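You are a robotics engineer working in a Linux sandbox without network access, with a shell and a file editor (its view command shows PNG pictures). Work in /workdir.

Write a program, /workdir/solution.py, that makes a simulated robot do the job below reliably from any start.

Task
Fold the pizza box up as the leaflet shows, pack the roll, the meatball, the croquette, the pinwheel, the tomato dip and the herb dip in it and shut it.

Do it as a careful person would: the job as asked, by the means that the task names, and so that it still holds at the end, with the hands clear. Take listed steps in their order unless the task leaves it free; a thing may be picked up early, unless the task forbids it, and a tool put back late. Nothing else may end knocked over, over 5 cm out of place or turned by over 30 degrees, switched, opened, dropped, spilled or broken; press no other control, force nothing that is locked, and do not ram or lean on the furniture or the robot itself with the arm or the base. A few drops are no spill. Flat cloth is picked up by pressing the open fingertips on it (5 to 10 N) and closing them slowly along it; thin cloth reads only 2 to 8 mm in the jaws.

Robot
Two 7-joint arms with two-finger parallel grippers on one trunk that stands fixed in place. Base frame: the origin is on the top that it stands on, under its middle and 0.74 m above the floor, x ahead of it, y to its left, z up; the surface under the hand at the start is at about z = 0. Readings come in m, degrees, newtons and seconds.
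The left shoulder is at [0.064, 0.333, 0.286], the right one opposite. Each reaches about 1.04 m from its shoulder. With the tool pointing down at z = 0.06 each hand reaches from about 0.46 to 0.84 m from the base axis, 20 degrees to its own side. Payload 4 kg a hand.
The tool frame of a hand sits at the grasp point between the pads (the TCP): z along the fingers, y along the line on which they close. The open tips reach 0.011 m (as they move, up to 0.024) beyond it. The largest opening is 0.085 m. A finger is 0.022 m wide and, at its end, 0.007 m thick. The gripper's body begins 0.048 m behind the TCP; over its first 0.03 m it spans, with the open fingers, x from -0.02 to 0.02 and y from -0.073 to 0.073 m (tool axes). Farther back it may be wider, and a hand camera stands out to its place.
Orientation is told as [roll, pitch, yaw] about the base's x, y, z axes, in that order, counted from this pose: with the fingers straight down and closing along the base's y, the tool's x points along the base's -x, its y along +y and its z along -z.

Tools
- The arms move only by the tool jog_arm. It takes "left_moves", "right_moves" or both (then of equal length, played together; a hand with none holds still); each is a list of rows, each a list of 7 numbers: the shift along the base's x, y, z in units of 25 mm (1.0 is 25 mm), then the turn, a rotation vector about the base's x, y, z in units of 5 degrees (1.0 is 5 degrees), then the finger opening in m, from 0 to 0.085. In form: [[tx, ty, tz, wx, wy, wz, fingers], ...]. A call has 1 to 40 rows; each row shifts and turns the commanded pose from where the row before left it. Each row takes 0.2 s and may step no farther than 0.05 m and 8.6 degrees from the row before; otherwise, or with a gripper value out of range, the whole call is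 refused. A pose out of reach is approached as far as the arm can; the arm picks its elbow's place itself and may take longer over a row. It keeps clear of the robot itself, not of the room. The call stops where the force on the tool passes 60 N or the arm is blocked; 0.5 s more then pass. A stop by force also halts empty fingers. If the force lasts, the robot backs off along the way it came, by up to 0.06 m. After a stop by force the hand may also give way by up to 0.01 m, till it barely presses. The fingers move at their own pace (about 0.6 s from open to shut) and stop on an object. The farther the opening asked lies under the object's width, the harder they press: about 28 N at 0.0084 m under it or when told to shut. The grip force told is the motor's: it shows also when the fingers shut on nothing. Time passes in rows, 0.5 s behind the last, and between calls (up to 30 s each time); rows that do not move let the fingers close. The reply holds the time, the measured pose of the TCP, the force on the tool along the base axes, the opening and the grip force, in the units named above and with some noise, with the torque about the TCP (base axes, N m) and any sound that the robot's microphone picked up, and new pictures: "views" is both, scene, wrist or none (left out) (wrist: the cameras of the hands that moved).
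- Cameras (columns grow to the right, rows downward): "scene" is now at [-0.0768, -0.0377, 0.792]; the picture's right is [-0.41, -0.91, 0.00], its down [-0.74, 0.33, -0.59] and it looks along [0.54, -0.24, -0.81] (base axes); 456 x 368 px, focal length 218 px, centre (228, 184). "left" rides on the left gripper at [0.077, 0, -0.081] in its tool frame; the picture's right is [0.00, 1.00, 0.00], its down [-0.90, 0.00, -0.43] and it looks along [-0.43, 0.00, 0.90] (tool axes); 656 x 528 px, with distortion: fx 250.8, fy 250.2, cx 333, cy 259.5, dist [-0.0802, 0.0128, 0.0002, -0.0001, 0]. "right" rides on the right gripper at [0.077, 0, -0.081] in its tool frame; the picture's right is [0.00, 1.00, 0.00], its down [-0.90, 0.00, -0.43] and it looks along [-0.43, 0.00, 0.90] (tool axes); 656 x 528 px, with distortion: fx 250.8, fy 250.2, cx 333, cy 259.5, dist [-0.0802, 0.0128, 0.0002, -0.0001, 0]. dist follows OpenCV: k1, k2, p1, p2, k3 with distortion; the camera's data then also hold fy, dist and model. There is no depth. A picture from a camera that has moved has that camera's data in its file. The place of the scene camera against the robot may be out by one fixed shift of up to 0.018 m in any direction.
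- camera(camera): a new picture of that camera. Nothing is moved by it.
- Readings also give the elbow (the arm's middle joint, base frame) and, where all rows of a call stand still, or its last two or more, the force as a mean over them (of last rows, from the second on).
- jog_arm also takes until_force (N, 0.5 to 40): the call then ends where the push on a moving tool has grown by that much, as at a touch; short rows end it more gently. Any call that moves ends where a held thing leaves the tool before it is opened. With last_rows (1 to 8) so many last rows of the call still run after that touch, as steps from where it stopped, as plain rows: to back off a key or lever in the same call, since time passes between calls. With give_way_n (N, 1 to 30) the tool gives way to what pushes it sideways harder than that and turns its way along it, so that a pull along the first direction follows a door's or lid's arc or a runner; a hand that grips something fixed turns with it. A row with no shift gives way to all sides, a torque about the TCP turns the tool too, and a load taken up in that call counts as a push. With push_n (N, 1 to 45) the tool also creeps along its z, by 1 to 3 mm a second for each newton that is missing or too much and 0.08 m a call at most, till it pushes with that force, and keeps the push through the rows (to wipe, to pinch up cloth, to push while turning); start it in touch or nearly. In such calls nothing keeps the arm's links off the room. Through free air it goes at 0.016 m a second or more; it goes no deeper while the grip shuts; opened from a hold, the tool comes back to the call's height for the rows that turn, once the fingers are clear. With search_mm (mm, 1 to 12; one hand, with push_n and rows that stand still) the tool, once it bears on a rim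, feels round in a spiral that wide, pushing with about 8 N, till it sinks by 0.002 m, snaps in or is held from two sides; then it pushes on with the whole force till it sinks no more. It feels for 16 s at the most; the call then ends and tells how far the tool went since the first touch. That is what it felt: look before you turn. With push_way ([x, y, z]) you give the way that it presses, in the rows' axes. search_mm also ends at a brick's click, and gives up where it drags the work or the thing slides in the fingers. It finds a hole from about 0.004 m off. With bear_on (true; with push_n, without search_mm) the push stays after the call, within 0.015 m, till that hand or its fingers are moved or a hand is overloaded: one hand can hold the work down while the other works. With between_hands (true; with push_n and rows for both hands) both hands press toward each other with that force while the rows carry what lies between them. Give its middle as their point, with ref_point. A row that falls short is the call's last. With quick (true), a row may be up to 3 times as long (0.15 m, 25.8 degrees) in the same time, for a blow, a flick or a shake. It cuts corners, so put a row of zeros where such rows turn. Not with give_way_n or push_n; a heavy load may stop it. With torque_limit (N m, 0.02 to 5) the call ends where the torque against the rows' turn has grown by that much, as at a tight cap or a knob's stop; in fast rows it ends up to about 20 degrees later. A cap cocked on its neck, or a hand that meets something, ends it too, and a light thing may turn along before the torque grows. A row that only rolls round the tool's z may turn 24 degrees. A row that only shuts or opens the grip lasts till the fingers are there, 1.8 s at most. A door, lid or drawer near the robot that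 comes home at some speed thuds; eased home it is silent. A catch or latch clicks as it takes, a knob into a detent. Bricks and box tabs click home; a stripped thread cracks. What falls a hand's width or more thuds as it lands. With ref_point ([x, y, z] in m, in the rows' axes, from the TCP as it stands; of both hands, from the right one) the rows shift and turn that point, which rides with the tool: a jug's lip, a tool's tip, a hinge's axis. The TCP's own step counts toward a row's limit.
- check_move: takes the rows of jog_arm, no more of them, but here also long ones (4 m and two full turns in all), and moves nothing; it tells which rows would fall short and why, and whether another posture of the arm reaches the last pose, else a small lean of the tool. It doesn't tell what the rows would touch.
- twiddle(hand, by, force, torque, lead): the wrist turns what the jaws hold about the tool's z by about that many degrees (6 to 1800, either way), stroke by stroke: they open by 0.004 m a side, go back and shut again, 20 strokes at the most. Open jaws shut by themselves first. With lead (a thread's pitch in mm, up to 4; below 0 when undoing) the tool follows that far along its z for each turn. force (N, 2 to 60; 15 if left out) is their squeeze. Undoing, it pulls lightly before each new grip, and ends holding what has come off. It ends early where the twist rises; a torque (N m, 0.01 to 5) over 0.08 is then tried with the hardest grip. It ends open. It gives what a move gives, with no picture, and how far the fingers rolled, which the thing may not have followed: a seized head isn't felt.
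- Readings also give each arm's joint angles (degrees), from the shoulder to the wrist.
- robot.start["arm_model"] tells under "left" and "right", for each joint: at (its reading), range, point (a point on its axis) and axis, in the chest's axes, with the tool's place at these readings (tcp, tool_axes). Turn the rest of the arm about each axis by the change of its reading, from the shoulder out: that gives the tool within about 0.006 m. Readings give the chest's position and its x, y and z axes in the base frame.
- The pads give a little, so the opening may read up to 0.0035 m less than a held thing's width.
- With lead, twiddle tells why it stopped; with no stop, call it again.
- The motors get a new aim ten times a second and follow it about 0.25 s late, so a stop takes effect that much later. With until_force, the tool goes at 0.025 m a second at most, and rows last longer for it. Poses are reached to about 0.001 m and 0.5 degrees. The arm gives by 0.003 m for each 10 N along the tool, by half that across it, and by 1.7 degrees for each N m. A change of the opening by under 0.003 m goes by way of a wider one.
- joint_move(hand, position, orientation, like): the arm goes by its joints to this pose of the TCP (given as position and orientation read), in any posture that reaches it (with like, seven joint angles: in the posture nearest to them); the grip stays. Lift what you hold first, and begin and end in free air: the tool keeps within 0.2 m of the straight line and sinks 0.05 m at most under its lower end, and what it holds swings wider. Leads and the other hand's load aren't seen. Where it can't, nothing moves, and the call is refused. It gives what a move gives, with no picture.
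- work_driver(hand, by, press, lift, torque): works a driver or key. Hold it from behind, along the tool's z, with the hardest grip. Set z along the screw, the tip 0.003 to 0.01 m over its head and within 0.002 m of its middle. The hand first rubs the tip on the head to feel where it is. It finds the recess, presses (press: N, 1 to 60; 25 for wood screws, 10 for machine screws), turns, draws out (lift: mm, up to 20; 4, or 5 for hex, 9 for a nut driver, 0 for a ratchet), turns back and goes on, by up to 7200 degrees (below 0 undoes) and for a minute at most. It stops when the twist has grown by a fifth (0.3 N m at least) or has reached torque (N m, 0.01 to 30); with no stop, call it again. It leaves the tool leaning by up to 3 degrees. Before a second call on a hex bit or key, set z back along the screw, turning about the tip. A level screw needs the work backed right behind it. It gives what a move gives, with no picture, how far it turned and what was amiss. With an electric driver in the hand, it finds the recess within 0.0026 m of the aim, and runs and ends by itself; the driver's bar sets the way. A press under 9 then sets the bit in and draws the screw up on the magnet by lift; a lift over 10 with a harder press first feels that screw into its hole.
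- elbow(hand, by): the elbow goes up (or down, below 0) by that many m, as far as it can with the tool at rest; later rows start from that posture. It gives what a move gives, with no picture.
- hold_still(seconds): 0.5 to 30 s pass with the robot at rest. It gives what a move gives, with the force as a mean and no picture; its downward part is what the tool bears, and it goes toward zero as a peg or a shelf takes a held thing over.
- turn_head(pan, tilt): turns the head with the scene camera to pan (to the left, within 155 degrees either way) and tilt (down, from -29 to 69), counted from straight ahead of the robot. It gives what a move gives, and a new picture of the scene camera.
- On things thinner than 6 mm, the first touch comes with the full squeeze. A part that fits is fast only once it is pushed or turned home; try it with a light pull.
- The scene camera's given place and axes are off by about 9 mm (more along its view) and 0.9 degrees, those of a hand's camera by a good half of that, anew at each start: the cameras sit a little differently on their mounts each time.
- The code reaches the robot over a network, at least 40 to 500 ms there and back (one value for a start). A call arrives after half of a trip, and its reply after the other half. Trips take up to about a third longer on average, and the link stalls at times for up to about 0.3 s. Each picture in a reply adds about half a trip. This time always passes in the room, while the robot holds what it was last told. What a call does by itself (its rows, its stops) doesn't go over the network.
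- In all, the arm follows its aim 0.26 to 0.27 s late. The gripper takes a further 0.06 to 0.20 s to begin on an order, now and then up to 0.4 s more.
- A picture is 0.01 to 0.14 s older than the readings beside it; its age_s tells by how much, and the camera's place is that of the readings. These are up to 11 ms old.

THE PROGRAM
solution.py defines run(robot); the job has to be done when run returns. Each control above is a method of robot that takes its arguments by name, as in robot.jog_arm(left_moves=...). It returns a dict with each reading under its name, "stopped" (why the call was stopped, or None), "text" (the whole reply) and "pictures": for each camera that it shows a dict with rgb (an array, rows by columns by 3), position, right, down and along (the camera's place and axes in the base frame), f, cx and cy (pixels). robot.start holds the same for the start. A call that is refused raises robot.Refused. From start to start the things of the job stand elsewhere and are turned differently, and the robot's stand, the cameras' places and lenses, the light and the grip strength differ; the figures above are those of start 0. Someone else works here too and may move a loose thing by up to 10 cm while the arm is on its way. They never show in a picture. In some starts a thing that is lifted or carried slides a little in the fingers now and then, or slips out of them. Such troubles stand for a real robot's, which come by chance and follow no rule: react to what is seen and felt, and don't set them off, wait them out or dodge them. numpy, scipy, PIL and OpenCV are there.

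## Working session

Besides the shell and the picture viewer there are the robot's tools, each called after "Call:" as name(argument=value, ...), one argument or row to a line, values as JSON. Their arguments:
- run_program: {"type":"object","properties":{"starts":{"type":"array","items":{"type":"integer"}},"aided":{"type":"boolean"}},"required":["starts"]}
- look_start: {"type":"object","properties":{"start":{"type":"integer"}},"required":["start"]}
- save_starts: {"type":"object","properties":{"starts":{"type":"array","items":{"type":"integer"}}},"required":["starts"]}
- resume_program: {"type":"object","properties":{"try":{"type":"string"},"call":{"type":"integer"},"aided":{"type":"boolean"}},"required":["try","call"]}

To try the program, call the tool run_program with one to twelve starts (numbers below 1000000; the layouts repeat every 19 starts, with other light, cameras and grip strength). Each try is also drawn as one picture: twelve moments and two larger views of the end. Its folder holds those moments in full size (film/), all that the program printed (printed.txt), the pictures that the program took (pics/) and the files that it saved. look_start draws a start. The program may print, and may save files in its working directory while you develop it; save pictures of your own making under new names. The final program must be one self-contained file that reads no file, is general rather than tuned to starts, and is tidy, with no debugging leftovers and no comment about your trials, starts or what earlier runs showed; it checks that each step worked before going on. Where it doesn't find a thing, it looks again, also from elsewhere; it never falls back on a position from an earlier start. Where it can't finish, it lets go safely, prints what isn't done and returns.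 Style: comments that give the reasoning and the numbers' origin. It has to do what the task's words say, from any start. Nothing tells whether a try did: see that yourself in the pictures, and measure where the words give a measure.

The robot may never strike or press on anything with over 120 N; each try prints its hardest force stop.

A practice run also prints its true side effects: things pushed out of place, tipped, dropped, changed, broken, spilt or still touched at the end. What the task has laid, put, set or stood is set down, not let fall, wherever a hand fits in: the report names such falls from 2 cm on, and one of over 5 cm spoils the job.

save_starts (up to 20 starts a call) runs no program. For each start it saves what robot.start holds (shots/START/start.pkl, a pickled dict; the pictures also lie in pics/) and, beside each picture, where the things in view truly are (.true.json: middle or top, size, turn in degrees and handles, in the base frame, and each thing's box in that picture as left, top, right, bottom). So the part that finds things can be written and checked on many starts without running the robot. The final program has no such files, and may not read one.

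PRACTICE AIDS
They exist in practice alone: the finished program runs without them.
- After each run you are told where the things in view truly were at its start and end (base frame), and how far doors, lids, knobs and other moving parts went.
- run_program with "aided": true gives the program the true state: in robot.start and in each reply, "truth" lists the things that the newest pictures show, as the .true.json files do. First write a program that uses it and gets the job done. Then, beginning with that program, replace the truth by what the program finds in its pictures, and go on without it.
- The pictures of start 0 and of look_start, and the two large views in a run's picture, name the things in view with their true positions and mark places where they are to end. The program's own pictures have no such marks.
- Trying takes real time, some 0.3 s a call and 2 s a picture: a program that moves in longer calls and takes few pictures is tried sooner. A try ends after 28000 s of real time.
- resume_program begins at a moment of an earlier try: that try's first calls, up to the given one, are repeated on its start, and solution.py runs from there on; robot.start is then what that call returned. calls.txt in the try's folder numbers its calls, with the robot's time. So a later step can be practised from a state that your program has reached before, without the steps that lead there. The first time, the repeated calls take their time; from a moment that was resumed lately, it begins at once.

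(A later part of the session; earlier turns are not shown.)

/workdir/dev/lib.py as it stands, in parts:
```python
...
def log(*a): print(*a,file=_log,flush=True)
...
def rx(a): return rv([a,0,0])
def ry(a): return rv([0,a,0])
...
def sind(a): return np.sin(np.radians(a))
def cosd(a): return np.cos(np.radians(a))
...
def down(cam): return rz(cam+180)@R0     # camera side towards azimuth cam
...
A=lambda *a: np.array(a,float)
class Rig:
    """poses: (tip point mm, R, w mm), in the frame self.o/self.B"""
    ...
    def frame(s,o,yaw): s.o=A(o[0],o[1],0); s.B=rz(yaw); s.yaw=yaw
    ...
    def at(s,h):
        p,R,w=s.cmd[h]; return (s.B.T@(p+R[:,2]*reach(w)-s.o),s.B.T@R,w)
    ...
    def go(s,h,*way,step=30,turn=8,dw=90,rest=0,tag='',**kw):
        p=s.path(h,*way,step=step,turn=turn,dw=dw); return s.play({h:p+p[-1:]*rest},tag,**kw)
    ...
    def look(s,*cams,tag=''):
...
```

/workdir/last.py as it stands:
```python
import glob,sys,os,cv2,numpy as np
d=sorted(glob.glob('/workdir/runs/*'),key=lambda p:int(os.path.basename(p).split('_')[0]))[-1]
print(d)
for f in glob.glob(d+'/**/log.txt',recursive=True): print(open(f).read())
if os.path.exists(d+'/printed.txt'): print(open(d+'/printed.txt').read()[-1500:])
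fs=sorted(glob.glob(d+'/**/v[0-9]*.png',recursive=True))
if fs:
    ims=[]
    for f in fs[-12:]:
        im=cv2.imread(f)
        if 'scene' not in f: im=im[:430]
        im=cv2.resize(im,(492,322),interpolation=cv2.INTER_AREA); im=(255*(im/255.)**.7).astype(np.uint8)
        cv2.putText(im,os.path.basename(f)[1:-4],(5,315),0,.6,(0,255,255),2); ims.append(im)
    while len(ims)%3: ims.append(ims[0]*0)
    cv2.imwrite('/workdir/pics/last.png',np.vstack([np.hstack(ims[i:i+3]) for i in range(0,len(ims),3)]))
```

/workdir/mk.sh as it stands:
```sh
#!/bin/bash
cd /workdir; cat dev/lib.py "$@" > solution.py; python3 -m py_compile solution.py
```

Call:
resume_program(
  try="004_start11",
  call=14,
  aided=true,
)

```text
start 11: the program ran to its end; ended at 81 s after 29 calls; force stops 0; side effects: pizza box is still touched; picture: runs/006_start11/film.png
truly, at the start (base frame, m): pizza box middle [0.195, -0.081, 0.002], turned -107.0 degrees; roll middle [0.205, 0.095, 0.019], turned -23.0 degrees; pizza box inside top [0.197, -0.082, 0.003], turned -107.0 degrees; meatball middle [0.227, 0.164, 0.019], turned -23.0 degrees; croquette middle [0.129, 0.119, 0.017], turned -23.0 degrees; pinwheel middle [0.151, 0.188, 0.014], turned -23.0 degrees; tomato dip middle [0.204, -0.409, 0.015], turned 6.0 degrees; herb dip middle [0.278, -0.312, 0.015], turned -162.0 degrees; pizza box leaflet middle [0.494, 0.236, 0.133], turned -99.0 degrees; pizza box left lid wing middle [0.409, -0.034, 0.002], turned to 0.0 degrees (shut 90.0, open 0.0); pizza box left back ear middle [0.321, 0.002, 0.002], turned to 0.0 degrees (shut 90.0, open 0.0); pizza box right lid wing middle [0.347, -0.239, 0.002], turned to 0.0 degrees (shut 90.0, open 0.0); pizza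 box lid flap middle [0.459, -0.161, 0.002], turned to 0.0 degrees (shut 90.0, open 0.0); pizza box left side middle [0.229, 0.03, 0.002], turned to 0.0 degrees (shut 90.0, open 0.0); pizza box lid middle [0.375, -0.136, 0.002], turned to 0.0 degrees (shut 90.0, open 0.0); baking tray middle [0.178, 0.142, 0.006], turned 72.0 degrees
truly, at the end (base frame, m): pizza box middle [0.26, -0.117, 0.002], turned -100.0 degrees; roll middle [0.205, 0.095, 0.019], turned -23.0 degrees; pizza box inside top [0.262, -0.117, 0.003], turned -100.0 degrees; meatball middle [0.227, 0.164, 0.019], turned -23.0 degrees; croquette middle [0.129, 0.119, 0.017], turned -23.0 degrees; pinwheel middle [0.151, 0.188, 0.014], turned -23.0 degrees; tomato dip middle [0.204, -0.409, 0.015], turned 6.0 degrees; herb dip middle [0.278, -0.312, 0.015], turned -162.0 degrees; pizza box left side middle [0.281, -0.002, 0.002], turned to -0.0 degrees (shut 90.0, open 0.0); pizza box right back ear middle [0.334, -0.249, 0.002], turned to 0.3 degrees (shut 90.0, open 0.0); pizza box right side middle [0.239, -0.232, 0.002], turned to 0.2 degrees (shut 90.0, open 0.0); pizza box back wall middle [0.356, -0.134, 0.002], turned to 0.0 degrees (shut 90.0, open 0.0); pizza box left back ear middle [0.376, -0.02, 0.002], turned to 0.2 degrees (shut 90.0, open 0.0); pizza box left front ear middle [0.185, 0.015, 0.002], turned to 0.0 degrees (shut 90.0, open 0.0); pizza box right lid wing middle [0.429, -0.257, 0.002], turned to 0.1 degrees (shut 90.0, open 0.0); pizza box front wall middle [0.165, -0.1, 0.002], turned to 0.1 degrees (shut 90.0, open 0.0)
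truly, parts that move: pizza box left lid wing turns from 90 (shut) to 0 (open) degrees: 0 at the start, 0 to 0 on the way, 0 at the end; pizza box left back ear turns from 90 (shut) to 0 (open) degrees: 0 at the start, 0 to 0.2 on the way, 0.2 at the end; pizza box right lid wing turns from 90 (shut) to 0 (open) degrees: 0 at the start, 0 to 0.1 on the way, 0.1 at the end; pizza box lid flap turns from 90 (shut) to 0 (open) degrees: 0 at the start, 0 to 0 on the way, 0 at the end; pizza box left side turns from 90 (shut) to 0 (open) degrees: 0 at the start, 0 to 0.2 on the way, -0 at the end; pizza box lid turns from 90 (shut) to 0 (open) degrees: 0 at the start, 0 to 0 on the way, -0 at the end; pizza box back wall turns from 90 (shut) to 0 (open) degrees: 0 at the start, 0 to 0.2 on the way, 0 at the end; pizza box left front ear turns from 90 (shut) to 0 (open) degrees: 0 at the start, 0 to 0 on the way, 0 at the end
```

```bash
cd /workdir; python3 last.py
```

```text
/workdir/runs/006_start11
#1 LOOK  BW=0 FW=0 LBE=0 LFE=0 LS=0 RBE=0 RS=0 WT=-0 box[ 261.  -116.2    2. ] yaw-100.0 tilt0
#2 26s  l tip[-56.   32.1 104. ] err[ 1.2  0.1 -1. ] w0.1 g17 F[-0.6  0.1  1. ] 
   like [ 57.4  27.1   0.  109.1  -0.   43.8 -47.4] 0.0
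#3 37s jm l tip[-104.6    0.2  100.1] err[0.4 0.2 0.1] w0.1 g17 F[-0.7  0.1 -0.2] 
   q [56.9, 27.2, -0.4, 108.9, 0.3, 44.1, -47.5]
   like [ 11.9  22.    0.  127.6 -22.1  42.8 -95.3] 0.0
#4 48s jm r tip[ 69.8  49.6 100.2] err[-0.2 -0.4  0.2] w85.0 g0 F[ 0.7 -0.4  0.6] 
   q [11.8, 22.0, 0.3, 127.7, -22.5, 43.0, -94.7]
#5 50s  r tip[70.  50.3 10.6] err[-0.   0.3 -1.4] w0.0 g16 F[-0.4 -0.8 -0.7] 
#6 52s touch r tip[67.5 46.6  5.2] err[ 7.5  6.6 15.2] w0.0 g16 F[ 0.2 -0.3  2.3]  stopped in row 1 (right hand): the force on the tool changed by as much as was asked; the commanded pose now lies on the row's line, as far along as the tool got
#7 53s  r tip[67.6 46.9  4.2] err[0.1 0.3 7. ] w0.0 g12 F[-0.1 -0.8 19.8] 
#8 54s  l tip[-107.7   -1.3   10.7] err[-0.6 -1.3 -0.3] w70.0 g0 F[-0.1 -0.1 -0.9] 
#9 56s table l tip[-107.7    0.6    3.3] err[-0.6  0.6  5.3] w70.8 g0 F[ 0.3  0.6 -0.4]  stopped in row 1 (left hand): the force on the tool changed by as much as was asked; the commanded pose now lies on the row's line, as far along as the tool got
#10 57s  l tip[-106.8   -0.2    4. ] err[ 0.3 -0.2  0.3] w70.1 g0 F[0.2 0.8 0. ] 
#11 LOOK  BW=0 FW=0 LBE=0 LFE=0 LS=0 RBE=0 RLW=0 RS=0 box[-0.6 -0.3  2. ] yaw-100.0 tilt0
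#12 59s -138 l tip[-103.6   -0.1    4.1] err[-0.5 -0.1  0.4] w70.1 g0 F[ 0.8  0.3 -0.6] 
#13 61s -137 l tip[-102.6   -0.7    4.3] err[-0.4 -0.7  0.6] w70.1 g0 F[ 0.8 -0.1 -0.5] 
#14 62s -136 l tip[-101.5   -1.     4.2] err[-0.4 -1.   0.5] w70.4 g0 F[-1.6  0.8  1.1] 
#15 64s -135 l tip[-99.7  -0.5   5.5] err[ 0.4 -0.5  1.8] w70.8 g2 F[-0.1  0.4  2.8] 
#16 65s -134 l tip[-99.6  -0.5   5.5] err[-0.5 -0.5  1.8] w70.8 g1 F[-1.5 -0.2  3.9] 
#17 67s 10 l tip[-97.4  -1.2  10.7] err[ 1.4 -1.2  0.7] w70.1 g0 F[ 0.6  0.5 -0.2] 
#18 LOOK  BW=0 FW=0 LBE=0 LFE=0 LS=-0 RBE=0 RLW=0 RS=0 box[-0.6 -0.3  2. ] yaw-100.0 tilt0
#19 70s 20 l tip[-96.9  -0.6  16.6] err[ 0.5 -0.6  0.6] w70.1 g0 F[-0.5 -0.4 -0.5] 
#20 LOOK  BW=0 FW=0 LBE=0 LFE=0 LS=-0 RBE=0 RLW=0 RS=0 box[-0.6 -0.3  2. ] yaw-100.0 tilt0
#21 72s 30 l tip[-93.6  -0.7  21.7] err[ 1.2 -0.7 -0. ] w70.1 g0 F[0.3 1.  0.3] 
#22 LOOK  BW=0 FW=0 LBE=0 LFE=0 LS=-0 RBE=0 RLW=0 RS=0 box[-0.6 -0.3  2. ] yaw-100.0 tilt0
#23 75s 45 l tip[-88.4  -0.   29.1] err[ 0.8 -0.   0.1] w70.1 g0 F[ 0.4  0.7 -0.9] 
#24 LOOK  BW=0 FW=0 LBE=0 LFE=0 LS=-0 RBE=0 RLW=0 RS=0 box[-0.6 -0.3  2. ] yaw-100.0 tilt0
#25 78s 60 l tip[-80.4  -0.9  35.3] err[ 1.3 -0.9  0.8] w70.1 g0 F[0.3 0.9 0.2] 
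#26 LOOK  BW=0 FW=0 LBE=0 LFE=0 LS=-0 RBE=0 RLW=0 RS=0 box[-0.6 -0.3  2. ] yaw-100.0 tilt0
#27 80s  l tip[-106.5   -0.4   24.6] err[ 1.1 -0.4  0.9] w85.4 g0 F[0.2 0.8 1. ] 
#29 LOOK  BW=0 FW=0 LBE=0 LFE=0 LS=-0 RBE=0 RLW=0 RS=0 box[-0.6 -0.3  2. ] yaw-100.0 tilt0
```

View /workdir/pics/last.png

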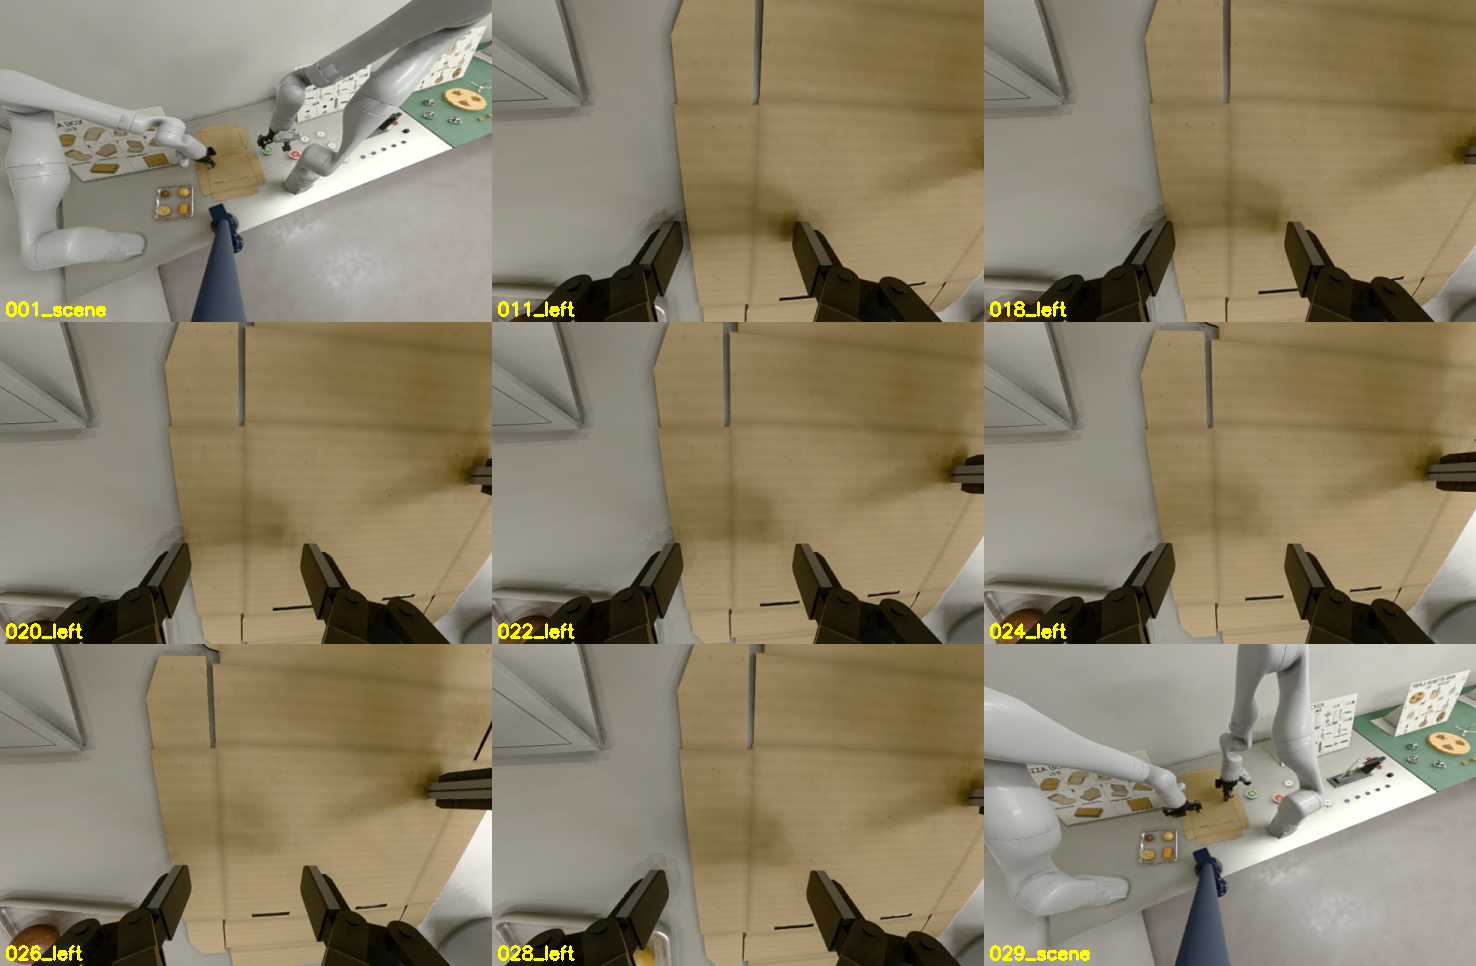

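```bash
cd /workdir; cat > dev/e2.py <<'E'
def run(robot):
    g=Rig(robot); L,R='left','right'
    g.frame((262,-117.5),-100)
    def pose(f,tilt,w):
        return (A(*f)+ry(-tilt)@A(w/2,0,0),ry(-tilt)@down(90),w)
    for tilt,z,u in ((3,-1.5,-135),(3,-4,-134),(10,-1,-135),(10,-4,-134),(20,-1,-134)):
        log('TRIAL',tilt,z,u)
        g.go(L,pose((-142,0,8),tilt,80),pose((-141,0,z),tilt,80),step=4,rest=2)
        g.go(L,pose((u,0,z),tilt,80),step=1,rest=3)
        r=-96.5-u
        g.go(L,pose((u,0,2),tilt,80),step=1,rest=3)
        g.go(L,*[pose((-96.5-r*cosd(a),0,39*sind(a)),tilt,80) for a in (5,10,15,20)],step=1,rest=3)
        g.look(L)
        g.go(L,pose((-150,0,15),tilt,80))
        g.look(L)
E
./mk.sh dev/e2.py
```

```text
(no output)
```

Call:
resume_program(
  try="006_start11",
  call=22,
  aided=true,
)

```text
start 11: the program ran to its end; ended at 125 s after 35 calls; force stops 0; side effects: pizza box is still touched; picture: runs/007_start11/film.png
truly, at the start (base frame, m): pizza box middle [0.195, -0.081, 0.002], turned -107.0 degrees; roll middle [0.205, 0.095, 0.019], turned -23.0 degrees; pizza box inside top [0.197, -0.082, 0.003], turned -107.0 degrees; meatball middle [0.227, 0.164, 0.019], turned -23.0 degrees; croquette middle [0.129, 0.119, 0.017], turned -23.0 degrees; pinwheel middle [0.151, 0.188, 0.014], turned -23.0 degrees; tomato dip middle [0.204, -0.409, 0.015], turned 6.0 degrees; herb dip middle [0.278, -0.312, 0.015], turned -162.0 degrees; pizza box leaflet middle [0.494, 0.236, 0.133], turned -99.0 degrees; pizza box left lid wing middle [0.409, -0.034, 0.002], turned to 0.0 degrees (shut 90.0, open 0.0); pizza box left back ear middle [0.321, 0.002, 0.002], turned to 0.0 degrees (shut 90.0, open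 0.0); pizza box right lid wing middle [0.347, -0.239, 0.002], turned to 0.0 degrees (shut 90.0, open 0.0); pizza box lid flap middle [0.459, -0.161, 0.002], turned to 0.0 degrees (shut 90.0, open 0.0); pizza box left side middle [0.229, 0.03, 0.002], turned to 0.0 degrees (shut 90.0, open 0.0); pizza box lid middle [0.375, -0.136, 0.002], turned to 0.0 degrees (shut 90.0, open 0.0); baking tray middle [0.178, 0.142, 0.006], turned 72.0 degrees
truly, at the end (base frame, m): pizza box middle [0.26, -0.117, 0.002], turned -100.0 degrees; roll middle [0.205, 0.095, 0.019], turned -23.0 degrees; pizza box inside top [0.262, -0.118, 0.003], turned -100.0 degrees; meatball middle [0.227, 0.164, 0.019], turned -23.0 degrees; croquette middle [0.129, 0.119, 0.017], turned -23.0 degrees; pinwheel middle [0.151, 0.188, 0.014], turned -23.0 degrees; tomato dip middle [0.204, -0.409, 0.015], turned 6.0 degrees; herb dip middle [0.278, -0.312, 0.015], turned -162.0 degrees; pizza box left side middle [0.28, -0.002, 0.002], turned to 1.0 degrees (shut 90.0, open 0.0); pizza box right back ear middle [0.334, -0.249, 0.002], turned to 0.3 degrees (shut 90.0, open 0.0); pizza box right side middle [0.24, -0.232, 0.002], turned to 0.2 degrees (shut 90.0, open 0.0); pizza box back wall middle [0.355, -0.134, 0.002], turned to 0.2 degrees (shut 90.0, open 0.0); pizza box left back ear middle [0.375, -0.019, 0.002], turned to 0.2 degrees (shut 90.0, open 0.0); pizza box left front ear middle [0.184, 0.014, 0.002], turned to -0.0 degrees (shut 90.0, open 0.0); pizza box right lid wing middle [0.429, -0.256, 0.002], turned to 0.1 degrees (shut 90.0, open 0.0); pizza box lid middle [0.445, -0.15, 0.002], turned to -0.1 degrees (shut 90.0, open 0.0)
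truly, parts that move: pizza box left lid wing turns from 90 (shut) to 0 (open) degrees: 0 at the start, 0 to 0 on the way, 0 at the end; pizza box left back ear turns from 90 (shut) to 0 (open) degrees: 0 at the start, 0 to 0.2 on the way, 0.2 at the end; pizza box right lid wing turns from 90 (shut) to 0 (open) degrees: 0 at the start, 0 to 0.1 on the way, 0.1 at the end; pizza box lid flap turns from 90 (shut) to 0 (open) degrees: 0 at the start, 0 to 0 on the way, 0 at the end; pizza box left side turns from 90 (shut) to 0 (open) degrees: 0 at the start, 0 to 2.8 on the way, 1 at the end; pizza box lid turns from 90 (shut) to 0 (open) degrees: 0 at the start, -0.1 to 0 on the way, -0.1 at the end; pizza box back wall turns from 90 (shut) to 0 (open) degrees: 0 at the start, 0 to 0.2 on the way, 0.2 at the end; pizza box left front ear turns from 90 (shut) to 0 (open) degrees: 0 at the start, 0 to 0 on the way, -0 at the end
```

```bash
cd /workdir; python3 last.py
```

```text
/workdir/runs/007_start11
TRIAL 3 -1.5 -135
#1 57s  l tip[-100.8    1.2    1.9] err[0.3 1.2 1.3] w80.9 g2 F[-1.7  0.2  3.4] 
#2 60s  l tip[-95.8   1.4   1.9] err[-0.8  1.4  1.3] w81.1 g3 F[-1.9  0.7  4. ] 
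#3 62s  l tip[-95.8   1.    3.5] err[-0.8  1.  -0.6] w80.7 g1 F[-2.3 -0.  -0.6] 
#4 66s  l tip[-92.3   1.7  15.8] err[0.4 1.7 0.4] w79.7 g0 F[-0.2 -0.2  0.6] 
#5 LOOK  BW=0 FW=0 LBE=0 LFE=-0 LS=1 RBE=0 RLW=0 RS=0 box[-0.1 -0.3  2. ] yaw-100.0 tilt0
#6 68s  l tip[-110.     1.3   18. ] err[0.1 1.3 0.9] w79.7 g0 F[ 0.6  0.1 -0.2] 
#7 LOOK  BW=0 FW=0 LBE=0 LFE=-0 LS=1 RBE=0 RLW=0 RS=0 box[-0.1 -0.3  2. ] yaw-100.0 tilt0
TRIAL 3 -4 -134
#8 71s  l tip[-101.6    1.3    1.9] err[-0.6  1.3  3.8] w81.6 g3 F[-0.1 -1.3  6.4] 
#9 74s  l tip[-96.9   1.    1.4] err[-2.8  1.   3.3] w82.4 g5 F[-3.7 -0.4  7.1] 
#10 77s  l tip[-96.    1.    3.4] err[-2.   1.  -0.7] w80.9 g1 F[-3.2 -0.2 -1.4] 
#11 81s  l tip[-90.8   1.7  15.2] err[ 1.   1.7 -0.3] w79.9 g0 F[-0.5 -0.2 -0.4] 
#12 LOOK  BW=0 FW=0 LBE=0 LFE=-0 LS=1 RBE=0 RLW=0 RS=0 box[-0.1 -0.3  2. ] yaw-100.0 tilt0
#13 82s  l tip[-109.8    0.8   16.4] err[ 0.2  0.8 -0.7] w79.9 g0 F[-0.  -0.5  0.6] 
#14 LOOK  BW=0 FW=0 LBE=0 LFE=-0 LS=1 RBE=0 RLW=0 RS=0 box[-0.1 -0.3  2. ] yaw-100.0 tilt0
TRIAL 10 -1 -135
#15 85s  l tip[-100.8    1.6    7.6] err[0.8 1.6 1.6] w80.5 g1 F[-0.8  1.7  2.1] 
#16 88s  l tip[-96.9   1.9   7.3] err[-1.3  1.9  1.3] w81.1 g2 F[-2.8  1.1  2.4] 
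#17 90s  l tip[-96.1   1.6  10.1] err[-0.5  1.6  1.1] w80.5 g0 F[-0.5  0.5  0. ] 
#18 94s  l tip[-93.5   2.4  20.2] err[-0.3  2.4 -0.1] w79.8 g0 F[-1.5 -0.1  0.6] 
#19 LOOK  BW=0 FW=0 LBE=0 LFE=-0 LS=1 RBE=0 RLW=0 RS=0 box[-0.1 -0.3  2. ] yaw-100.0 tilt0
#20 96s  l tip[-110.6    2.    22.4] err[-0.   2.   0.5] w79.8 g0 F[0.1 0.5 0. ] 
#21 LOOK  BW=0 LBE=0 LFE=-0 LS=1 L=-0 RBE=0 RLW=0 RS=0 box[-0.1 -0.3  2. ] yaw-100.0 tilt0
TRIAL 10 -4 -134
#22 99s  l tip[-102.9    1.8    6.4] err[-1.3  1.8  3.5] w82.3 g4 F[-2.7 -0.4  8.6] 
#23 102s  l tip[-98.2   2.7   7.1] err[-3.6  2.7  4.2] w82.3 g5 F[-4.5 -1.6  8.7] 
#24 105s  l tip[-96.    2.1   9.8] err[-1.3  2.1  0.9] w80.9 g1 F[-3.7 -0.2 -2. ] 
#25 109s  l tip[-92.3   2.1  20.2] err[ 0.   2.1 -0.1] w79.8 g0 F[-0.3 -0.1 -0.6] 
#26 LOOK  BW=0 FW=0 LBE=0 LFE=-0 LS=1 RBE=0 RLW=0 RS=0 box[-0.1 -0.3  2. ] yaw-100.0 tilt0
#27 111s  l tip[-111.1    2.5   21.1] err[-0.4  2.5 -0.8] w79.8 g0 F[ 0.9 -0.4  0.6] 
#28 LOOK  BW=0 LBE=0 LFE=-0 LS=1 L=-0 RBE=0 RLW=0 RS=0 box[-0.1 -0.3  2. ] yaw-100.0 tilt0
TRIAL 20 -1 -134
#29 114s  l tip[-105.     2.8   14.8] err[-1.6  2.8  2.1] w81.7 g2 F[-1.7 -0.9  5.8] 
#30 117s  l tip[-98.8   2.2  15.4] err[-2.4  2.2  2.7] w81.7 g3 F[-4.   0.7  6.2] 
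#31 119s  l tip[-97.2   1.9  15.8] err[-0.8  1.9  0.1] w80.9 g2 F[-3.5 -0.4 -0.7] 
#32 123s  l tip[-93.9   2.3  26.4] err[ 0.2  2.3 -0.6] w80.1 g0 F[-0.7  0.3  0.5] 
#33 LOOK  BW=0 FW=0 LBE=0 LFE=-0 LS=1 RBE=0 RLW=0 RS=0 box[-0.1 -0.3  2. ] yaw-100.0 tilt0
#34 124s  l tip[-111.8    1.4   28.5] err[ 0.7  1.4 -0.2] w80.1 g0 F[ 0.3 -0.7  0.1] 
#35 LOOK  BW=0 LBE=0 LFE=-0 LS=1 L=-0 RBE=0 RLW=0 RS=0 box[-0.1 -0.3  2. ] yaw-100.0 tilt0
```

```bash
cd /workdir; cat > dev/e2.py <<'E'
def run(robot):
    g=Rig(robot); L,R='left','right'
    g.frame((262,-117.5),-100)
    g.go(R,(g.at(R)[0]-A(0,0,5),),rest=2)
    def pose(f,tilt,w):
        return (A(*f)+ry(-tilt)@A(w/2,0,0),ry(-tilt)@down(90),w)
    for tilt,z,u in ((10,-2,-131),(10,-2,-128),(20,-2,-126)):
        log('TRIAL',tilt,z,u)
        g.go(L,pose((-142,0,8),tilt,80),pose((-141,0,z),tilt,80),pose((u,0,z),tilt,80),step=2,rest=3)
        r=-96.5-u
        for a in (3,6,10,15,20,30):
            g.go(L,pose((-96.5-r*cosd(a),0,39*sind(a)),tilt,80),step=1,rest=3,tag=str(a))
        g.look(L)
        g.go(L,pose((-150,0,15),tilt,80))
        g.look(L)
        if g.T['pizza box left side']['now']>8: break
E
./mk.sh dev/e2.py
```

```text
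(no output)
```

Call:
resume_program(
  try="006_start11",
  call=22,
  aided=true,
)

```text
start 11: the program ran to its end; ended at 118 s after 31 calls; force stops 0; side effects: pizza box is still touched; picture: runs/008_start11/film.png
truly, at the start (base frame, m): pizza box middle [0.195, -0.081, 0.002], turned -107.0 degrees; roll middle [0.205, 0.095, 0.019], turned -23.0 degrees; pizza box inside top [0.197, -0.082, 0.003], turned -107.0 degrees; meatball middle [0.227, 0.164, 0.019], turned -23.0 degrees; croquette middle [0.129, 0.119, 0.017], turned -23.0 degrees; pinwheel middle [0.151, 0.188, 0.014], turned -23.0 degrees; tomato dip middle [0.204, -0.409, 0.015], turned 6.0 degrees; herb dip middle [0.278, -0.312, 0.015], turned -162.0 degrees; pizza box leaflet middle [0.494, 0.236, 0.133], turned -99.0 degrees; pizza box left lid wing middle [0.409, -0.034, 0.002], turned to 0.0 degrees (shut 90.0, open 0.0); pizza box left back ear middle [0.321, 0.002, 0.002], turned to 0.0 degrees (shut 90.0, open 0.0); pizza box right lid wing middle [0.347, -0.239, 0.002], turned to 0.0 degrees (shut 90.0, open 0.0); pizza box lid flap middle [0.459, -0.161, 0.002], turned to 0.0 degrees (shut 90.0, open 0.0); pizza box left side middle [0.229, 0.03, 0.002], turned to 0.0 degrees (shut 90.0, open 0.0); pizza box lid middle [0.375, -0.136, 0.002], turned to 0.0 degrees (shut 90.0, open 0.0); baking tray middle [0.178, 0.142, 0.006], turned 72.0 degrees
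truly, at the end (base frame, m): pizza box middle [0.258, -0.119, 0.002], turned -99.0 degrees; roll middle [0.205, 0.095, 0.019], turned -23.0 degrees; pizza box inside top [0.26, -0.119, 0.003], turned -99.0 degrees; meatball middle [0.227, 0.164, 0.019], turned -23.0 degrees; croquette middle [0.129, 0.119, 0.017], turned -23.0 degrees; pinwheel middle [0.151, 0.188, 0.014], turned -23.0 degrees; tomato dip middle [0.204, -0.409, 0.015], turned 6.0 degrees; herb dip middle [0.278, -0.312, 0.015], turned -162.0 degrees; pizza box left side middle [0.276, -0.004, 0.002], turned to -0.0 degrees (shut 90.0, open 0.0); pizza box right back ear middle [0.335, -0.249, 0.002], turned to 0.5 degrees (shut 90.0, open 0.0); pizza box right side middle [0.24, -0.234, 0.002], turned to 1.2 degrees (shut 90.0, open 0.0); pizza box back wall middle [0.354, -0.134, 0.002], turned to 0.5 degrees (shut 90.0, open 0.0); pizza box left back ear middle [0.371, -0.019, 0.002], turned to 0.2 degrees (shut 90.0, open 0.0); pizza box left front ear middle [0.179, 0.011, 0.002], turned to -0.1 degrees (shut 90.0, open 0.0); pizza box right lid wing middle [0.431, -0.254, 0.002], turned to 0.1 degrees (shut 90.0, open 0.0); pizza box lid middle [0.444, -0.148, 0.002], turned to -0.4 degrees (shut 90.0, open 0.0)
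truly, parts that move: pizza box left lid wing turns from 90 (shut) to 0 (open) degrees: 0 at the start, 0 to 0 on the way, 0 at the end; pizza box left back ear turns from 90 (shut) to 0 (open) degrees: 0 at the start, 0 to 0.2 on the way, 0.2 at the end; pizza box right lid wing turns from 90 (shut) to 0 (open) degrees: 0 at the start, 0 to 0.1 on the way, 0.1 at the end; pizza box lid flap turns from 90 (shut) to 0 (open) degrees: 0 at the start, 0 to 0 on the way, 0 at the end; pizza box left side turns from 90 (shut) to 0 (open) degrees: 0 at the start, 0 to 13.2 on the way, -0 at the end; pizza box lid turns from 90 (shut) to 0 (open) degrees: 0 at the start, -0.4 to 0 on the way, -0.4 at the end; pizza box right back ear turns from 90 (shut) to 0 (open) degrees: 0.3 at the start, 0.3 to 0.5 on the way, 0.5 at the end; pizza box right side turns from 90 (shut) to 0 (open) degrees: 0.2 at the start, 0.2 to 1.2 on the way, 1.2 at the end
```

```bash
cd /workdir; python3 last.py
```

```text
/workdir/runs/008_start11
#1 56s  r tip[68.1 46.9  3.7] err[-0.   0.   4.7] w0.0 g12 F[ 2.3 -2.9 31.1] 
TRIAL 10 -2 -131
#2 60s  l tip[-95.2   1.9   7.1] err[-3.6  1.9  2.1] w82.7 g5 F[-7.7  0.6  2.8] 
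#3 63s 3 l tip[-95.3   0.9   8.8] err[-3.7  0.9 -0.1] w81.5 g4 F[-7.   0.5 -0.6] 
#4 65s 6 l tip[-95.2   1.1   9.3] err[-3.8  1.1 -1.7] w81.5 g4 F[-6.5 -0.4 -1.2] 
#5 67s 10 l tip[-95.    0.8  12.3] err[-3.9  0.8 -1.4] w81.5 g3 F[-5.8  0.6 -1.9] 
#6 69s 15 l tip[-90.1   1.6  17.1] err[0.3 1.6 0.1] w80.0 g0 F[-0.4  0.2  0.2] 
#7 72s 20 l tip[-88.9   2.3  19.7] err[ 0.6  2.3 -0.6] w80.0 g0 F[ 0.9 -0.   0.5] 
#8 74s 30 l tip[-86.1   1.7  25.9] err[ 0.9  1.7 -0.6] w80.0 g0 F[ 0.5  0.1 -0.4] 
#9 LOOK  BW=0 FW=0 LBE=0 LFE=-0 LS=-0 RBE=0 RLW=0 RS=0 box[-0.1 -0.3  2. ] yaw-100.0 tilt0
#10 76s  l tip[-107.3    1.    21. ] err[ 3.3  1.  -0.9] w80.0 g0 F[-0.9 -0.1  0.2] 
#11 LOOK  BW=0 FW=0 LBE=0 LFE=-0 LS=-0 RBE=0 RLW=0 RS=0 box[-0.1 -0.3  2. ] yaw-100.0 tilt0
TRIAL 10 -2 -128
#12 82s  l tip[-94.4   2.1   7.5] err[-5.8  2.1  2.6] w83.7 g7 F[-10.4   0.8   4.7] 
#13 84s 3 l tip[-94.1   0.7   8.1] err[-5.5  0.7 -0.9] w82.9 g5 F[-9.6  0.7  0.1] 
#14 86s 6 l tip[-93.7   0.4   9.3] err[-5.2  0.4 -1.7] w82.4 g5 F[-9.8  0.3 -2.3] 
#15 88s 10 l tip[-93.5   0.4  12.2] err[-5.4  0.4 -1.5] w82.0 g4 F[-8.6 -1.2 -1.9] 
#16 90s 15 l tip[-93.3  -0.   14.1] err[-5.8 -0.  -2.9] w82.0 g4 F[-7.8 -0.8 -1.8] 
#17 93s 20 l tip[-86.5   2.4  19.9] err[ 0.2  2.4 -0.4] w80.5 g0 F[ 0.4  0.2 -0.2] 
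#18 96s 30 l tip[-84.6   1.5  27. ] err[-0.3  1.5  0.5] w80.5 g0 F[0.3 1.  0.3] 
#19 LOOK  BW=0 FW=0 LBE=0 LFE=-0 LS=-0 RBE=0 RLW=0 RS=0 box[ 1.  -1.1  2. ] yaw-99.0 tilt0
#20 97s  l tip[-110.4    2.1   22.8] err[0.2 2.1 0.8] w80.5 g0 F[ 0.3  0.6 -0.8] 
#21 LOOK  BW=0 LBE=0 LFE=-0 LS=-0 L=-0 RBE=0 RLW=0 RS=0 box[ 1.  -1.1  2. ] yaw-99.0 tilt0
TRIAL 20 -2 -126
#22 102s  l tip[-94.6   2.5  15. ] err[-6.2  2.5  3.3] w84.0 g7 F[-10.2   0.5   6.1] 
#23 105s 3 l tip[-94.8   2.1  15.2] err[-6.4  2.1 -0.6] w83.1 g6 F[-9.5  0.7  0.9] 
#24 107s 6 l tip[-94.5   1.6  15.7] err[-6.2  1.6 -2. ] w82.5 g6 F[-8.7  0.2  0.2] 
#25 109s 10 l tip[-93.9   1.   18.9] err[-5.9  1.  -1.5] w83.0 g6 F[-10.2  -0.1   0.1] 
#26 111s 15 l tip[-93.8   1.   21.2] err[-6.4  1.  -2.6] w82.4 g5 F[-9.1 -0.1 -2. ] 
#27 114s 20 l tip[-92.8   0.9  24.6] err[-6.2  0.9 -2.4] w82.4 g5 F[-8.7 -1.4 -2.9] 
#28 116s 30 l tip[-84.5   1.9  33.2] err[-0.1  1.9 -0. ] w80.5 g0 F[-0.1  0.3  0.2] 
#29 LOOK  BW=0 FW=0 LBE=0 LFE=-0 LS=-0 RBE=0 RLW=0 RS=1 box[ 2.2 -1.9  2. ] yaw-99.0 tilt0
#30 118s  l tip[-112.     2.    28.9] err[0.4 2.  0.2] w80.5 g0 F[-0.5 -0.5  0. ] 
#31 LOOK  BW=0 LBE=0 LFE=-0 LS=-0 L=-0 RBE=0 RLW=0 RS=1 box[ 2.2 -1.9  2. ] yaw-99.0 tilt0
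```

```bash
cd /workdir; cat > dev/e2.py <<'E'
def run(robot):
    g=Rig(robot); L,R='left','right'
    g.frame((262,-117.5),-100)
    g.go(R,(g.at(R)[0]+A(0,0,20),),((20,20,12),ry(20)@rx(-10)@down(0)),((20,20,-7),),step=8,rest=2)
    g.go(L,((-130,0,50),),((-150,0,50),ry(-3)@down(0),0),((-155,0,10),))
    def pose(f,tilt):
        return (A(*f)+ry(-tilt)@A(-11,0,0),ry(-tilt)@down(0),0)
    for tilt,z,u in ((2,-1,-133),(2,-2,-131)):
        log('TRIAL',tilt,z,u)
        g.go(L,pose((-142,0,8),tilt),pose((-141,0,z),tilt),pose((u,0,z),tilt),step=2,rest=3)
        r=-96.5-u
        g.go(L,*[pose((-96.5-r*cosd(a),0,r*sind(a)),tilt) for a in range(0,31,5)],step=4,rest=3,tag='30')
        g.look(R)
        if g.T['pizza box left side']['now']>8: break
    g.go(L,pose((-145,0,15),tilt),step=4)
    g.look(R)
    g.go(L,pose((-145,0,2),tilt),step=4)
    for a in (45,60,90,110,130):
        h=15 if a<100 else 20
        g.go(L,pose((-135,0,2),tilt),pose((-96.5-40*cosd(a)-1.5 if a<=90 else -96.5-1.5/sind(a)-(h-1.5)*cosd(a)/sind(a),0,h),tilt),step=4,rest=5,tag=str(a))
        g.look(R)
        g.go(L,pose((-140,0,h),tilt),step=6)
        g.look(R)
    robot.hold_still(seconds=20)
    g.look(R)
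E
./mk.sh dev/e2.py
```

```text
(no output)
```

Call:
resume_program(
  try="006_start11",
  call=22,
  aided=true,
)

```text
start 11: the program ran to its end; ended at 133 s after 30 calls; force stops 0; side effects: pizza box is still touched; picture: runs/009_start11/film.png
truly, at the start (base frame, m): pizza box middle [0.195, -0.081, 0.002], turned -107.0 degrees; roll middle [0.205, 0.095, 0.019], turned -23.0 degrees; pizza box inside top [0.197, -0.082, 0.003], turned -107.0 degrees; meatball middle [0.227, 0.164, 0.019], turned -23.0 degrees; croquette middle [0.129, 0.119, 0.017], turned -23.0 degrees; pinwheel middle [0.151, 0.188, 0.014], turned -23.0 degrees; tomato dip middle [0.204, -0.409, 0.015], turned 6.0 degrees; herb dip middle [0.278, -0.312, 0.015], turned -162.0 degrees; pizza box leaflet middle [0.494, 0.236, 0.133], turned -99.0 degrees; pizza box left lid wing middle [0.409, -0.034, 0.002], turned to 0.0 degrees (shut 90.0, open 0.0); pizza box left back ear middle [0.321, 0.002, 0.002], turned to 0.0 degrees (shut 90.0, open 0.0); pizza box right lid wing middle [0.347, -0.239, 0.002], turned to 0.0 degrees (shut 90.0, open 0.0); pizza box lid flap middle [0.459, -0.161, 0.002], turned to 0.0 degrees (shut 90.0, open 0.0); pizza box left side middle [0.229, 0.03, 0.002], turned to 0.0 degrees (shut 90.0, open 0.0); pizza box lid middle [0.375, -0.136, 0.002], turned to 0.0 degrees (shut 90.0, open 0.0); baking tray middle [0.178, 0.142, 0.006], turned 72.0 degrees
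truly, at the end (base frame, m): pizza box middle [0.259, -0.113, 0.001], turned -100.0 degrees; roll middle [0.205, 0.095, 0.019], turned -23.0 degrees; pizza box inside top [0.261, -0.113, 0.003], turned -100.0 degrees; meatball middle [0.227, 0.164, 0.019], turned -23.0 degrees; croquette middle [0.129, 0.119, 0.017], turned -23.0 degrees; pinwheel middle [0.151, 0.188, 0.014], turned -23.0 degrees; tomato dip middle [0.204, -0.409, 0.015], turned 6.0 degrees; herb dip middle [0.278, -0.312, 0.015], turned -162.0 degrees; pizza box left side middle [0.28, 0.002, 0.004], turned to 5.8 degrees (shut 90.0, open 0.0); pizza box back wall middle [0.355, -0.131, 0.001], turned to 0.3 degrees (shut 90.0, open 0.0); pizza box right side middle [0.238, -0.228, 0.002], turned to 0.3 degrees (shut 90.0, open 0.0); pizza box left back ear middle [0.375, -0.016, 0.004], turned to 0.6 degrees (shut 90.0, open 0.0); pizza box right back ear middle [0.333, -0.245, 0.002], turned to 0.7 degrees (shut 90.0, open 0.0); pizza box left front ear middle [0.184, 0.019, 0.004], turned to -0.0 degrees (shut 90.0, open 0.0); pizza box front wall middle [0.164, -0.096, 0.002], turned to 0.1 degrees (shut 90.0, open 0.0); pizza box wall top middle [0.141, -0.091, 0.002], turned to -0.0 degrees (shut 90.0, open 0.0)
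truly, parts that move: pizza box left lid wing turns from 90 (shut) to 0 (open) degrees: 0 at the start, 0 to 0 on the way, 0 at the end; pizza box left back ear turns from 90 (shut) to 0 (open) degrees: 0 at the start, 0 to 0.7 on the way, 0.6 at the end; pizza box right lid wing turns from 90 (shut) to 0 (open) degrees: 0 at the start, 0 to 0.1 on the way, 0.1 at the end; pizza box lid flap turns from 90 (shut) to 0 (open) degrees: 0 at the start, 0 to 0 on the way, 0 at the end; pizza box left side turns from 90 (shut) to 0 (open) degrees: 0 at the start, 0 to 22.2 on the way, 5.8 at the end; pizza box lid turns from 90 (shut) to 0 (open) degrees: 0 at the start, 0 to 0 on the way, 0 at the end; pizza box right back ear turns from 90 (shut) to 0 (open) degrees: 0.3 at the start, 0.3 to 0.7 on the way, 0.7 at the end; pizza box right side turns from 90 (shut) to 0 (open) degrees: 0.2 at the start, 0.2 to 0.3 on the way, 0.3 at the end
```

```bash
cd /workdir; python3 last.py
```

```text
/workdir/runs/009_start11
#1 58s  r tip[20.8 20.8  5.6] err[ 0.8  0.8 12.6] w0.0 g12 F[ 7.6  2.7 57.8] 
#2 63s  l tip[-154.7    0.2   10.4] err[0.3 0.2 0.4] w0.0 g18 F[-0.3 -0.1  0.1] 
TRIAL 2 -1 -133
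#3 66s  l tip[-150.1    1.    -0.1] err[-6.1  1.   1.3] w0.0 g12 F[-11.5   0.5   5.7] 
#4 69s 30 l tip[-147.2    0.7   15.5] err[-8.1  0.7 -2.4] w0.0 g12 F[-12.3   0.3  -0.3] 
#5 LOOK  BW=0 FW=0 LBE=1 LFE=-0 LS=21 RBE=1 RS=0 WT=-0 box[-3.1 -0.8  1. ] yaw-100.0 tilt0
#6 72s  l tip[-154.6    1.1   14.4] err[ 1.4  1.1 -0.2] w0.0 g18 F[ 0.1  0.4 -0.5] 
#7 LOOK  BW=0 FW=0 LBE=1 LFE=-0 LS=5 RBE=1 RS=0 WT=-0 box[-3.1 -0.8  1. ] yaw-100.0 tilt0
#8 74s  l tip[-154.9    0.7    1.4] err[ 1.1  0.7 -0.2] w0.0 g18 F[-0.1 -0.   0. ] 
#9 77s 45 l tip[-147.5    0.9   13.9] err[-10.2   0.9  -0.7] w0.0 g12 F[-15.2   1.6  -0.1] 
#10 LOOK  BW=0 FW=0 LBE=1 LFE=-0 LS=22 RBE=1 RS=0 WT=-0 box[-3.1 -0.8  1. ] yaw-100.0 tilt0
#11 79s  l tip[-150.4    0.9   15.5] err[0.6 0.9 0.9] w0.0 g18 F[-0.6 -0.7 -0.1] 
#12 LOOK  BW=0 FW=0 LBE=1 LFE=-0 LS=7 RBE=1 RS=0 WT=-0 box[-3.1 -0.8  1. ] yaw-100.0 tilt0
#13 83s 60 l tip[-128.     0.9   14.9] err[1.  0.9 0.3] w0.0 g17 F[0.4 0.2 0.2] 
#14 LOOK  BW=0 FW=0 LBE=1 LFE=-0 LS=6 RBE=1 RS=0 WT=-0 box[-3.1 -0.8  1. ] yaw-100.0 tilt0
#15 85s  l tip[-150.2    1.2   15.4] err[0.8 1.2 0.8] w0.0 g18 F[-0.7  0.2  0.8] 
#16 LOOK  BW=0 FW=0 LBE=1 LFE=-0 LS=6 RBE=1 RS=0 WT=-0 box[-3.1 -0.8  1. ] yaw-100.0 tilt0
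#17 90s 90 l tip[-109.8    2.1   15.6] err[-0.8  2.1  1. ] w0.0 g18 F[-0.6 -0.1 -0.3] 
#18 LOOK  BW=0 FW=0 LBE=1 LFE=-0 LS=6 RBE=1 RS=0 WT=-0 box[-3.1 -0.8  1. ] yaw-100.0 tilt0
#19 93s  l tip[-150.7    1.6   15.7] err[0.3 1.6 1.1] w0.0 g18 F[ 0.6 -0.4  0.3] 
#20 LOOK  BW=0 FW=0 LBE=1 LFE=-0 LS=6 RBE=1 RS=0 WT=-0 box[-3.1 -0.8  1. ] yaw-100.0 tilt0
#21 99s 110 l tip[-101.1    1.8   20.1] err[1.3 1.8 0.5] w0.0 g17 F[-0.2 -0.   0. ] 
#22 LOOK  BW=0 FW=0 LBE=1 LFE=-0 LS=6 RBE=1 RS=0 WT=-0 box[-3.1 -0.8  1. ] yaw-100.0 tilt0
#23 102s  l tip[-150.2    0.8   21.2] err[0.8 0.8 1.6] w0.0 g18 F[0.1 0.1 0.2] 
#24 LOOK  BW=0 FW=0 LBE=1 LFE=-0 LS=6 RBE=1 RS=0 WT=-0 box[-3.1 -0.8  1. ] yaw-100.0 tilt0
#25 108s 130 l tip[-91.5   1.2  20.7] err[2.4 1.2 1.1] w0.0 g18 F[-0.2  0.3 -0.2] 
#26 LOOK  BW=0 FW=0 LBE=1 LFE=-0 LS=6 RBE=1 RS=0 WT=-0 box[-2.9 -1.8  1. ] yaw-100.0 tilt0
#27 111s  l tip[-149.3    2.8   21.5] err[1.6 2.8 1.9] w0.0 g18 F[ 0.1 -0.3  0.7] 
#28 LOOK  BW=0 FW=0 LBE=1 LFE=-0 LS=6 RBE=1 RS=0 WT=-0 box[-3.9 -1.9  1. ] yaw-100.0 tilt0
#29 LOOK  BW=0 FW=0 LBE=1 LFE=-0 LS=6 RBE=1 RS=0 WT=-0 box[-3.9 -1.9  1. ] yaw-100.0 tilt0
```

```bash
cd /workdir; cat > dev/e2.py <<'E'
def run(robot):
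    g=Rig(robot); L,R='left','right'
    g.frame((262,-117.5),-100)
    g.go(R,(g.at(R)[0]+A(0,0,20),),((20,20,12),ry(20)@rx(-10)@down(0)),rest=2)
    g.go(R,((20,20,-3),),step=3,rest=2)
    g.go(L,((-130,0,50),),((-150,0,50),ry(-3)@down(0),0),((-155,0,10),))
    def pose(f,tilt):
        return (A(*f)+ry(-tilt)@A(-11,0,0),ry(-tilt)@down(0),0)
    for tilt,z,u in ((2,-1,-128),(2,-2,-125)):
        log('TRIAL',tilt,z,u)
        g.go(L,pose((-142,0,8),tilt),pose((-141,0,z),tilt),pose((u,0,z),tilt),step=2,rest=3)
        r=-96.5-u
        g.go(L,*[pose((-96.5-r*cosd(a)+5*sind(a),0,34*sind(a)),tilt) for a in range(0,61,5)],step=4,rest=3,tag='60')
        g.look(R)
        if g.T['pizza box left side']['now']>8: break
    g.go(L,pose((-145,0,28),tilt),step=4)
    g.look(R)
    g.go(L,pose((-145,0,15),tilt),step=4)
    for a,h in ((75,20),(90,25),(110,25),(125,22),(140,18)):
        g.go(L,pose((-135,0,h),tilt),pose((-96.5-1.5/sind(a)-(h-1.5)*cosd(a)/sind(a)+4,0,h),tilt),step=4,rest=5,tag=str(a))
        g.look(R)
        g.go(L,pose((-140,0,h),tilt),step=6)
        g.look(R)
    robot.hold_still(seconds=20)
    g.look(R)
E
./mk.sh dev/e2.py; sed -i 's/if .now. in v and n.startswith(.pizza.)/if "now" in v and n.startswith("pizza") and abs(v["now"])>1.5/' dev/lib.py; ./mk.sh dev/e2.py
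```

```text
(no output)
```

Call:
resume_program(
  try="006_start11",
  call=22,
  aided=true,
)

```text
start 11: the program ran to its end; ended at 153 s after 34 calls; force stops 0; side effects: pizza box is still touched; picture: runs/010_start11/film.png
truly, at the start (base frame, m): pizza box middle [0.195, -0.081, 0.002], turned -107.0 degrees; roll middle [0.205, 0.095, 0.019], turned -23.0 degrees; pizza box inside top [0.197, -0.082, 0.003], turned -107.0 degrees; meatball middle [0.227, 0.164, 0.019], turned -23.0 degrees; croquette middle [0.129, 0.119, 0.017], turned -23.0 degrees; pinwheel middle [0.151, 0.188, 0.014], turned -23.0 degrees; tomato dip middle [0.204, -0.409, 0.015], turned 6.0 degrees; herb dip middle [0.278, -0.312, 0.015], turned -162.0 degrees; pizza box leaflet middle [0.494, 0.236, 0.133], turned -99.0 degrees; pizza box left lid wing middle [0.409, -0.034, 0.002], turned to 0.0 degrees (shut 90.0, open 0.0); pizza box left back ear middle [0.321, 0.002, 0.002], turned to 0.0 degrees (shut 90.0, open 0.0); pizza box right lid wing middle [0.347, -0.239, 0.002], turned to 0.0 degrees (shut 90.0, open 0.0); pizza box lid flap middle [0.459, -0.161, 0.002], turned to 0.0 degrees (shut 90.0, open 0.0); pizza box left side middle [0.229, 0.03, 0.002], turned to 0.0 degrees (shut 90.0, open 0.0); pizza box lid middle [0.375, -0.136, 0.002], turned to 0.0 degrees (shut 90.0, open 0.0); baking tray middle [0.178, 0.142, 0.006], turned 72.0 degrees
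truly, at the end (base frame, m): pizza box middle [0.258, -0.108, 0.001], turned -101.0 degrees; roll middle [0.205, 0.095, 0.019], turned -23.0 degrees; pizza box inside top [0.26, -0.109, 0.003], turned -101.0 degrees; meatball middle [0.227, 0.164, 0.019], turned -23.0 degrees; croquette middle [0.129, 0.119, 0.017], turned -23.0 degrees; pinwheel middle [0.151, 0.188, 0.014], turned -23.0 degrees; tomato dip middle [0.204, -0.409, 0.015], turned 6.0 degrees; herb dip middle [0.278, -0.312, 0.015], turned -162.0 degrees; pizza box left side middle [0.28, 0.006, 0.002], turned to 0.1 degrees (shut 90.0, open 0.0); pizza box back wall middle [0.353, -0.127, 0.001], turned to 0.2 degrees (shut 90.0, open 0.0); pizza box right side middle [0.236, -0.223, 0.002], turned to 0.3 degrees (shut 90.0, open 0.0); pizza box left back ear middle [0.374, -0.012, 0.002], turned to 1.0 degrees (shut 90.0, open 0.0); pizza box right back ear middle [0.331, -0.241, 0.002], turned to 0.4 degrees (shut 90.0, open 0.0); pizza box left front ear middle [0.183, 0.024, 0.002], turned to 0.1 degrees (shut 90.0, open 0.0); pizza box front wall middle [0.163, -0.09, 0.002], turned to 0.1 degrees (shut 90.0, open 0.0); pizza box right front ear middle [0.14, -0.205, 0.002], turned to 0.0 degrees (shut 90.0, open 0.0)
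truly, parts that move: pizza box left lid wing turns from 90 (shut) to 0 (open) degrees: 0 at the start, 0 to 0 on the way, 0 at the end; pizza box left back ear turns from 90 (shut) to 0 (open) degrees: 0 at the start, 0 to 1 on the way, 1 at the end; pizza box right lid wing turns from 90 (shut) to 0 (open) degrees: 0 at the start, 0 to 0.1 on the way, 0.1 at the end; pizza box lid flap turns from 90 (shut) to 0 (open) degrees: 0 at the start, 0 to 0 on the way, 0 at the end; pizza box left side turns from 90 (shut) to 0 (open) degrees: 0 at the start, -0.1 to 0.3 on the way, 0.1 at the end; pizza box lid turns from 90 (shut) to 0 (open) degrees: 0 at the start, 0 to 0 on the way, 0 at the end; pizza box right back ear turns from 90 (shut) to 0 (open) degrees: 0.3 at the start, 0.3 to 0.4 on the way, 0.4 at the end; pizza box right side turns from 90 (shut) to 0 (open) degrees: 0.2 at the start, 0.2 to 0.3 on the way, 0.3 at the end
```

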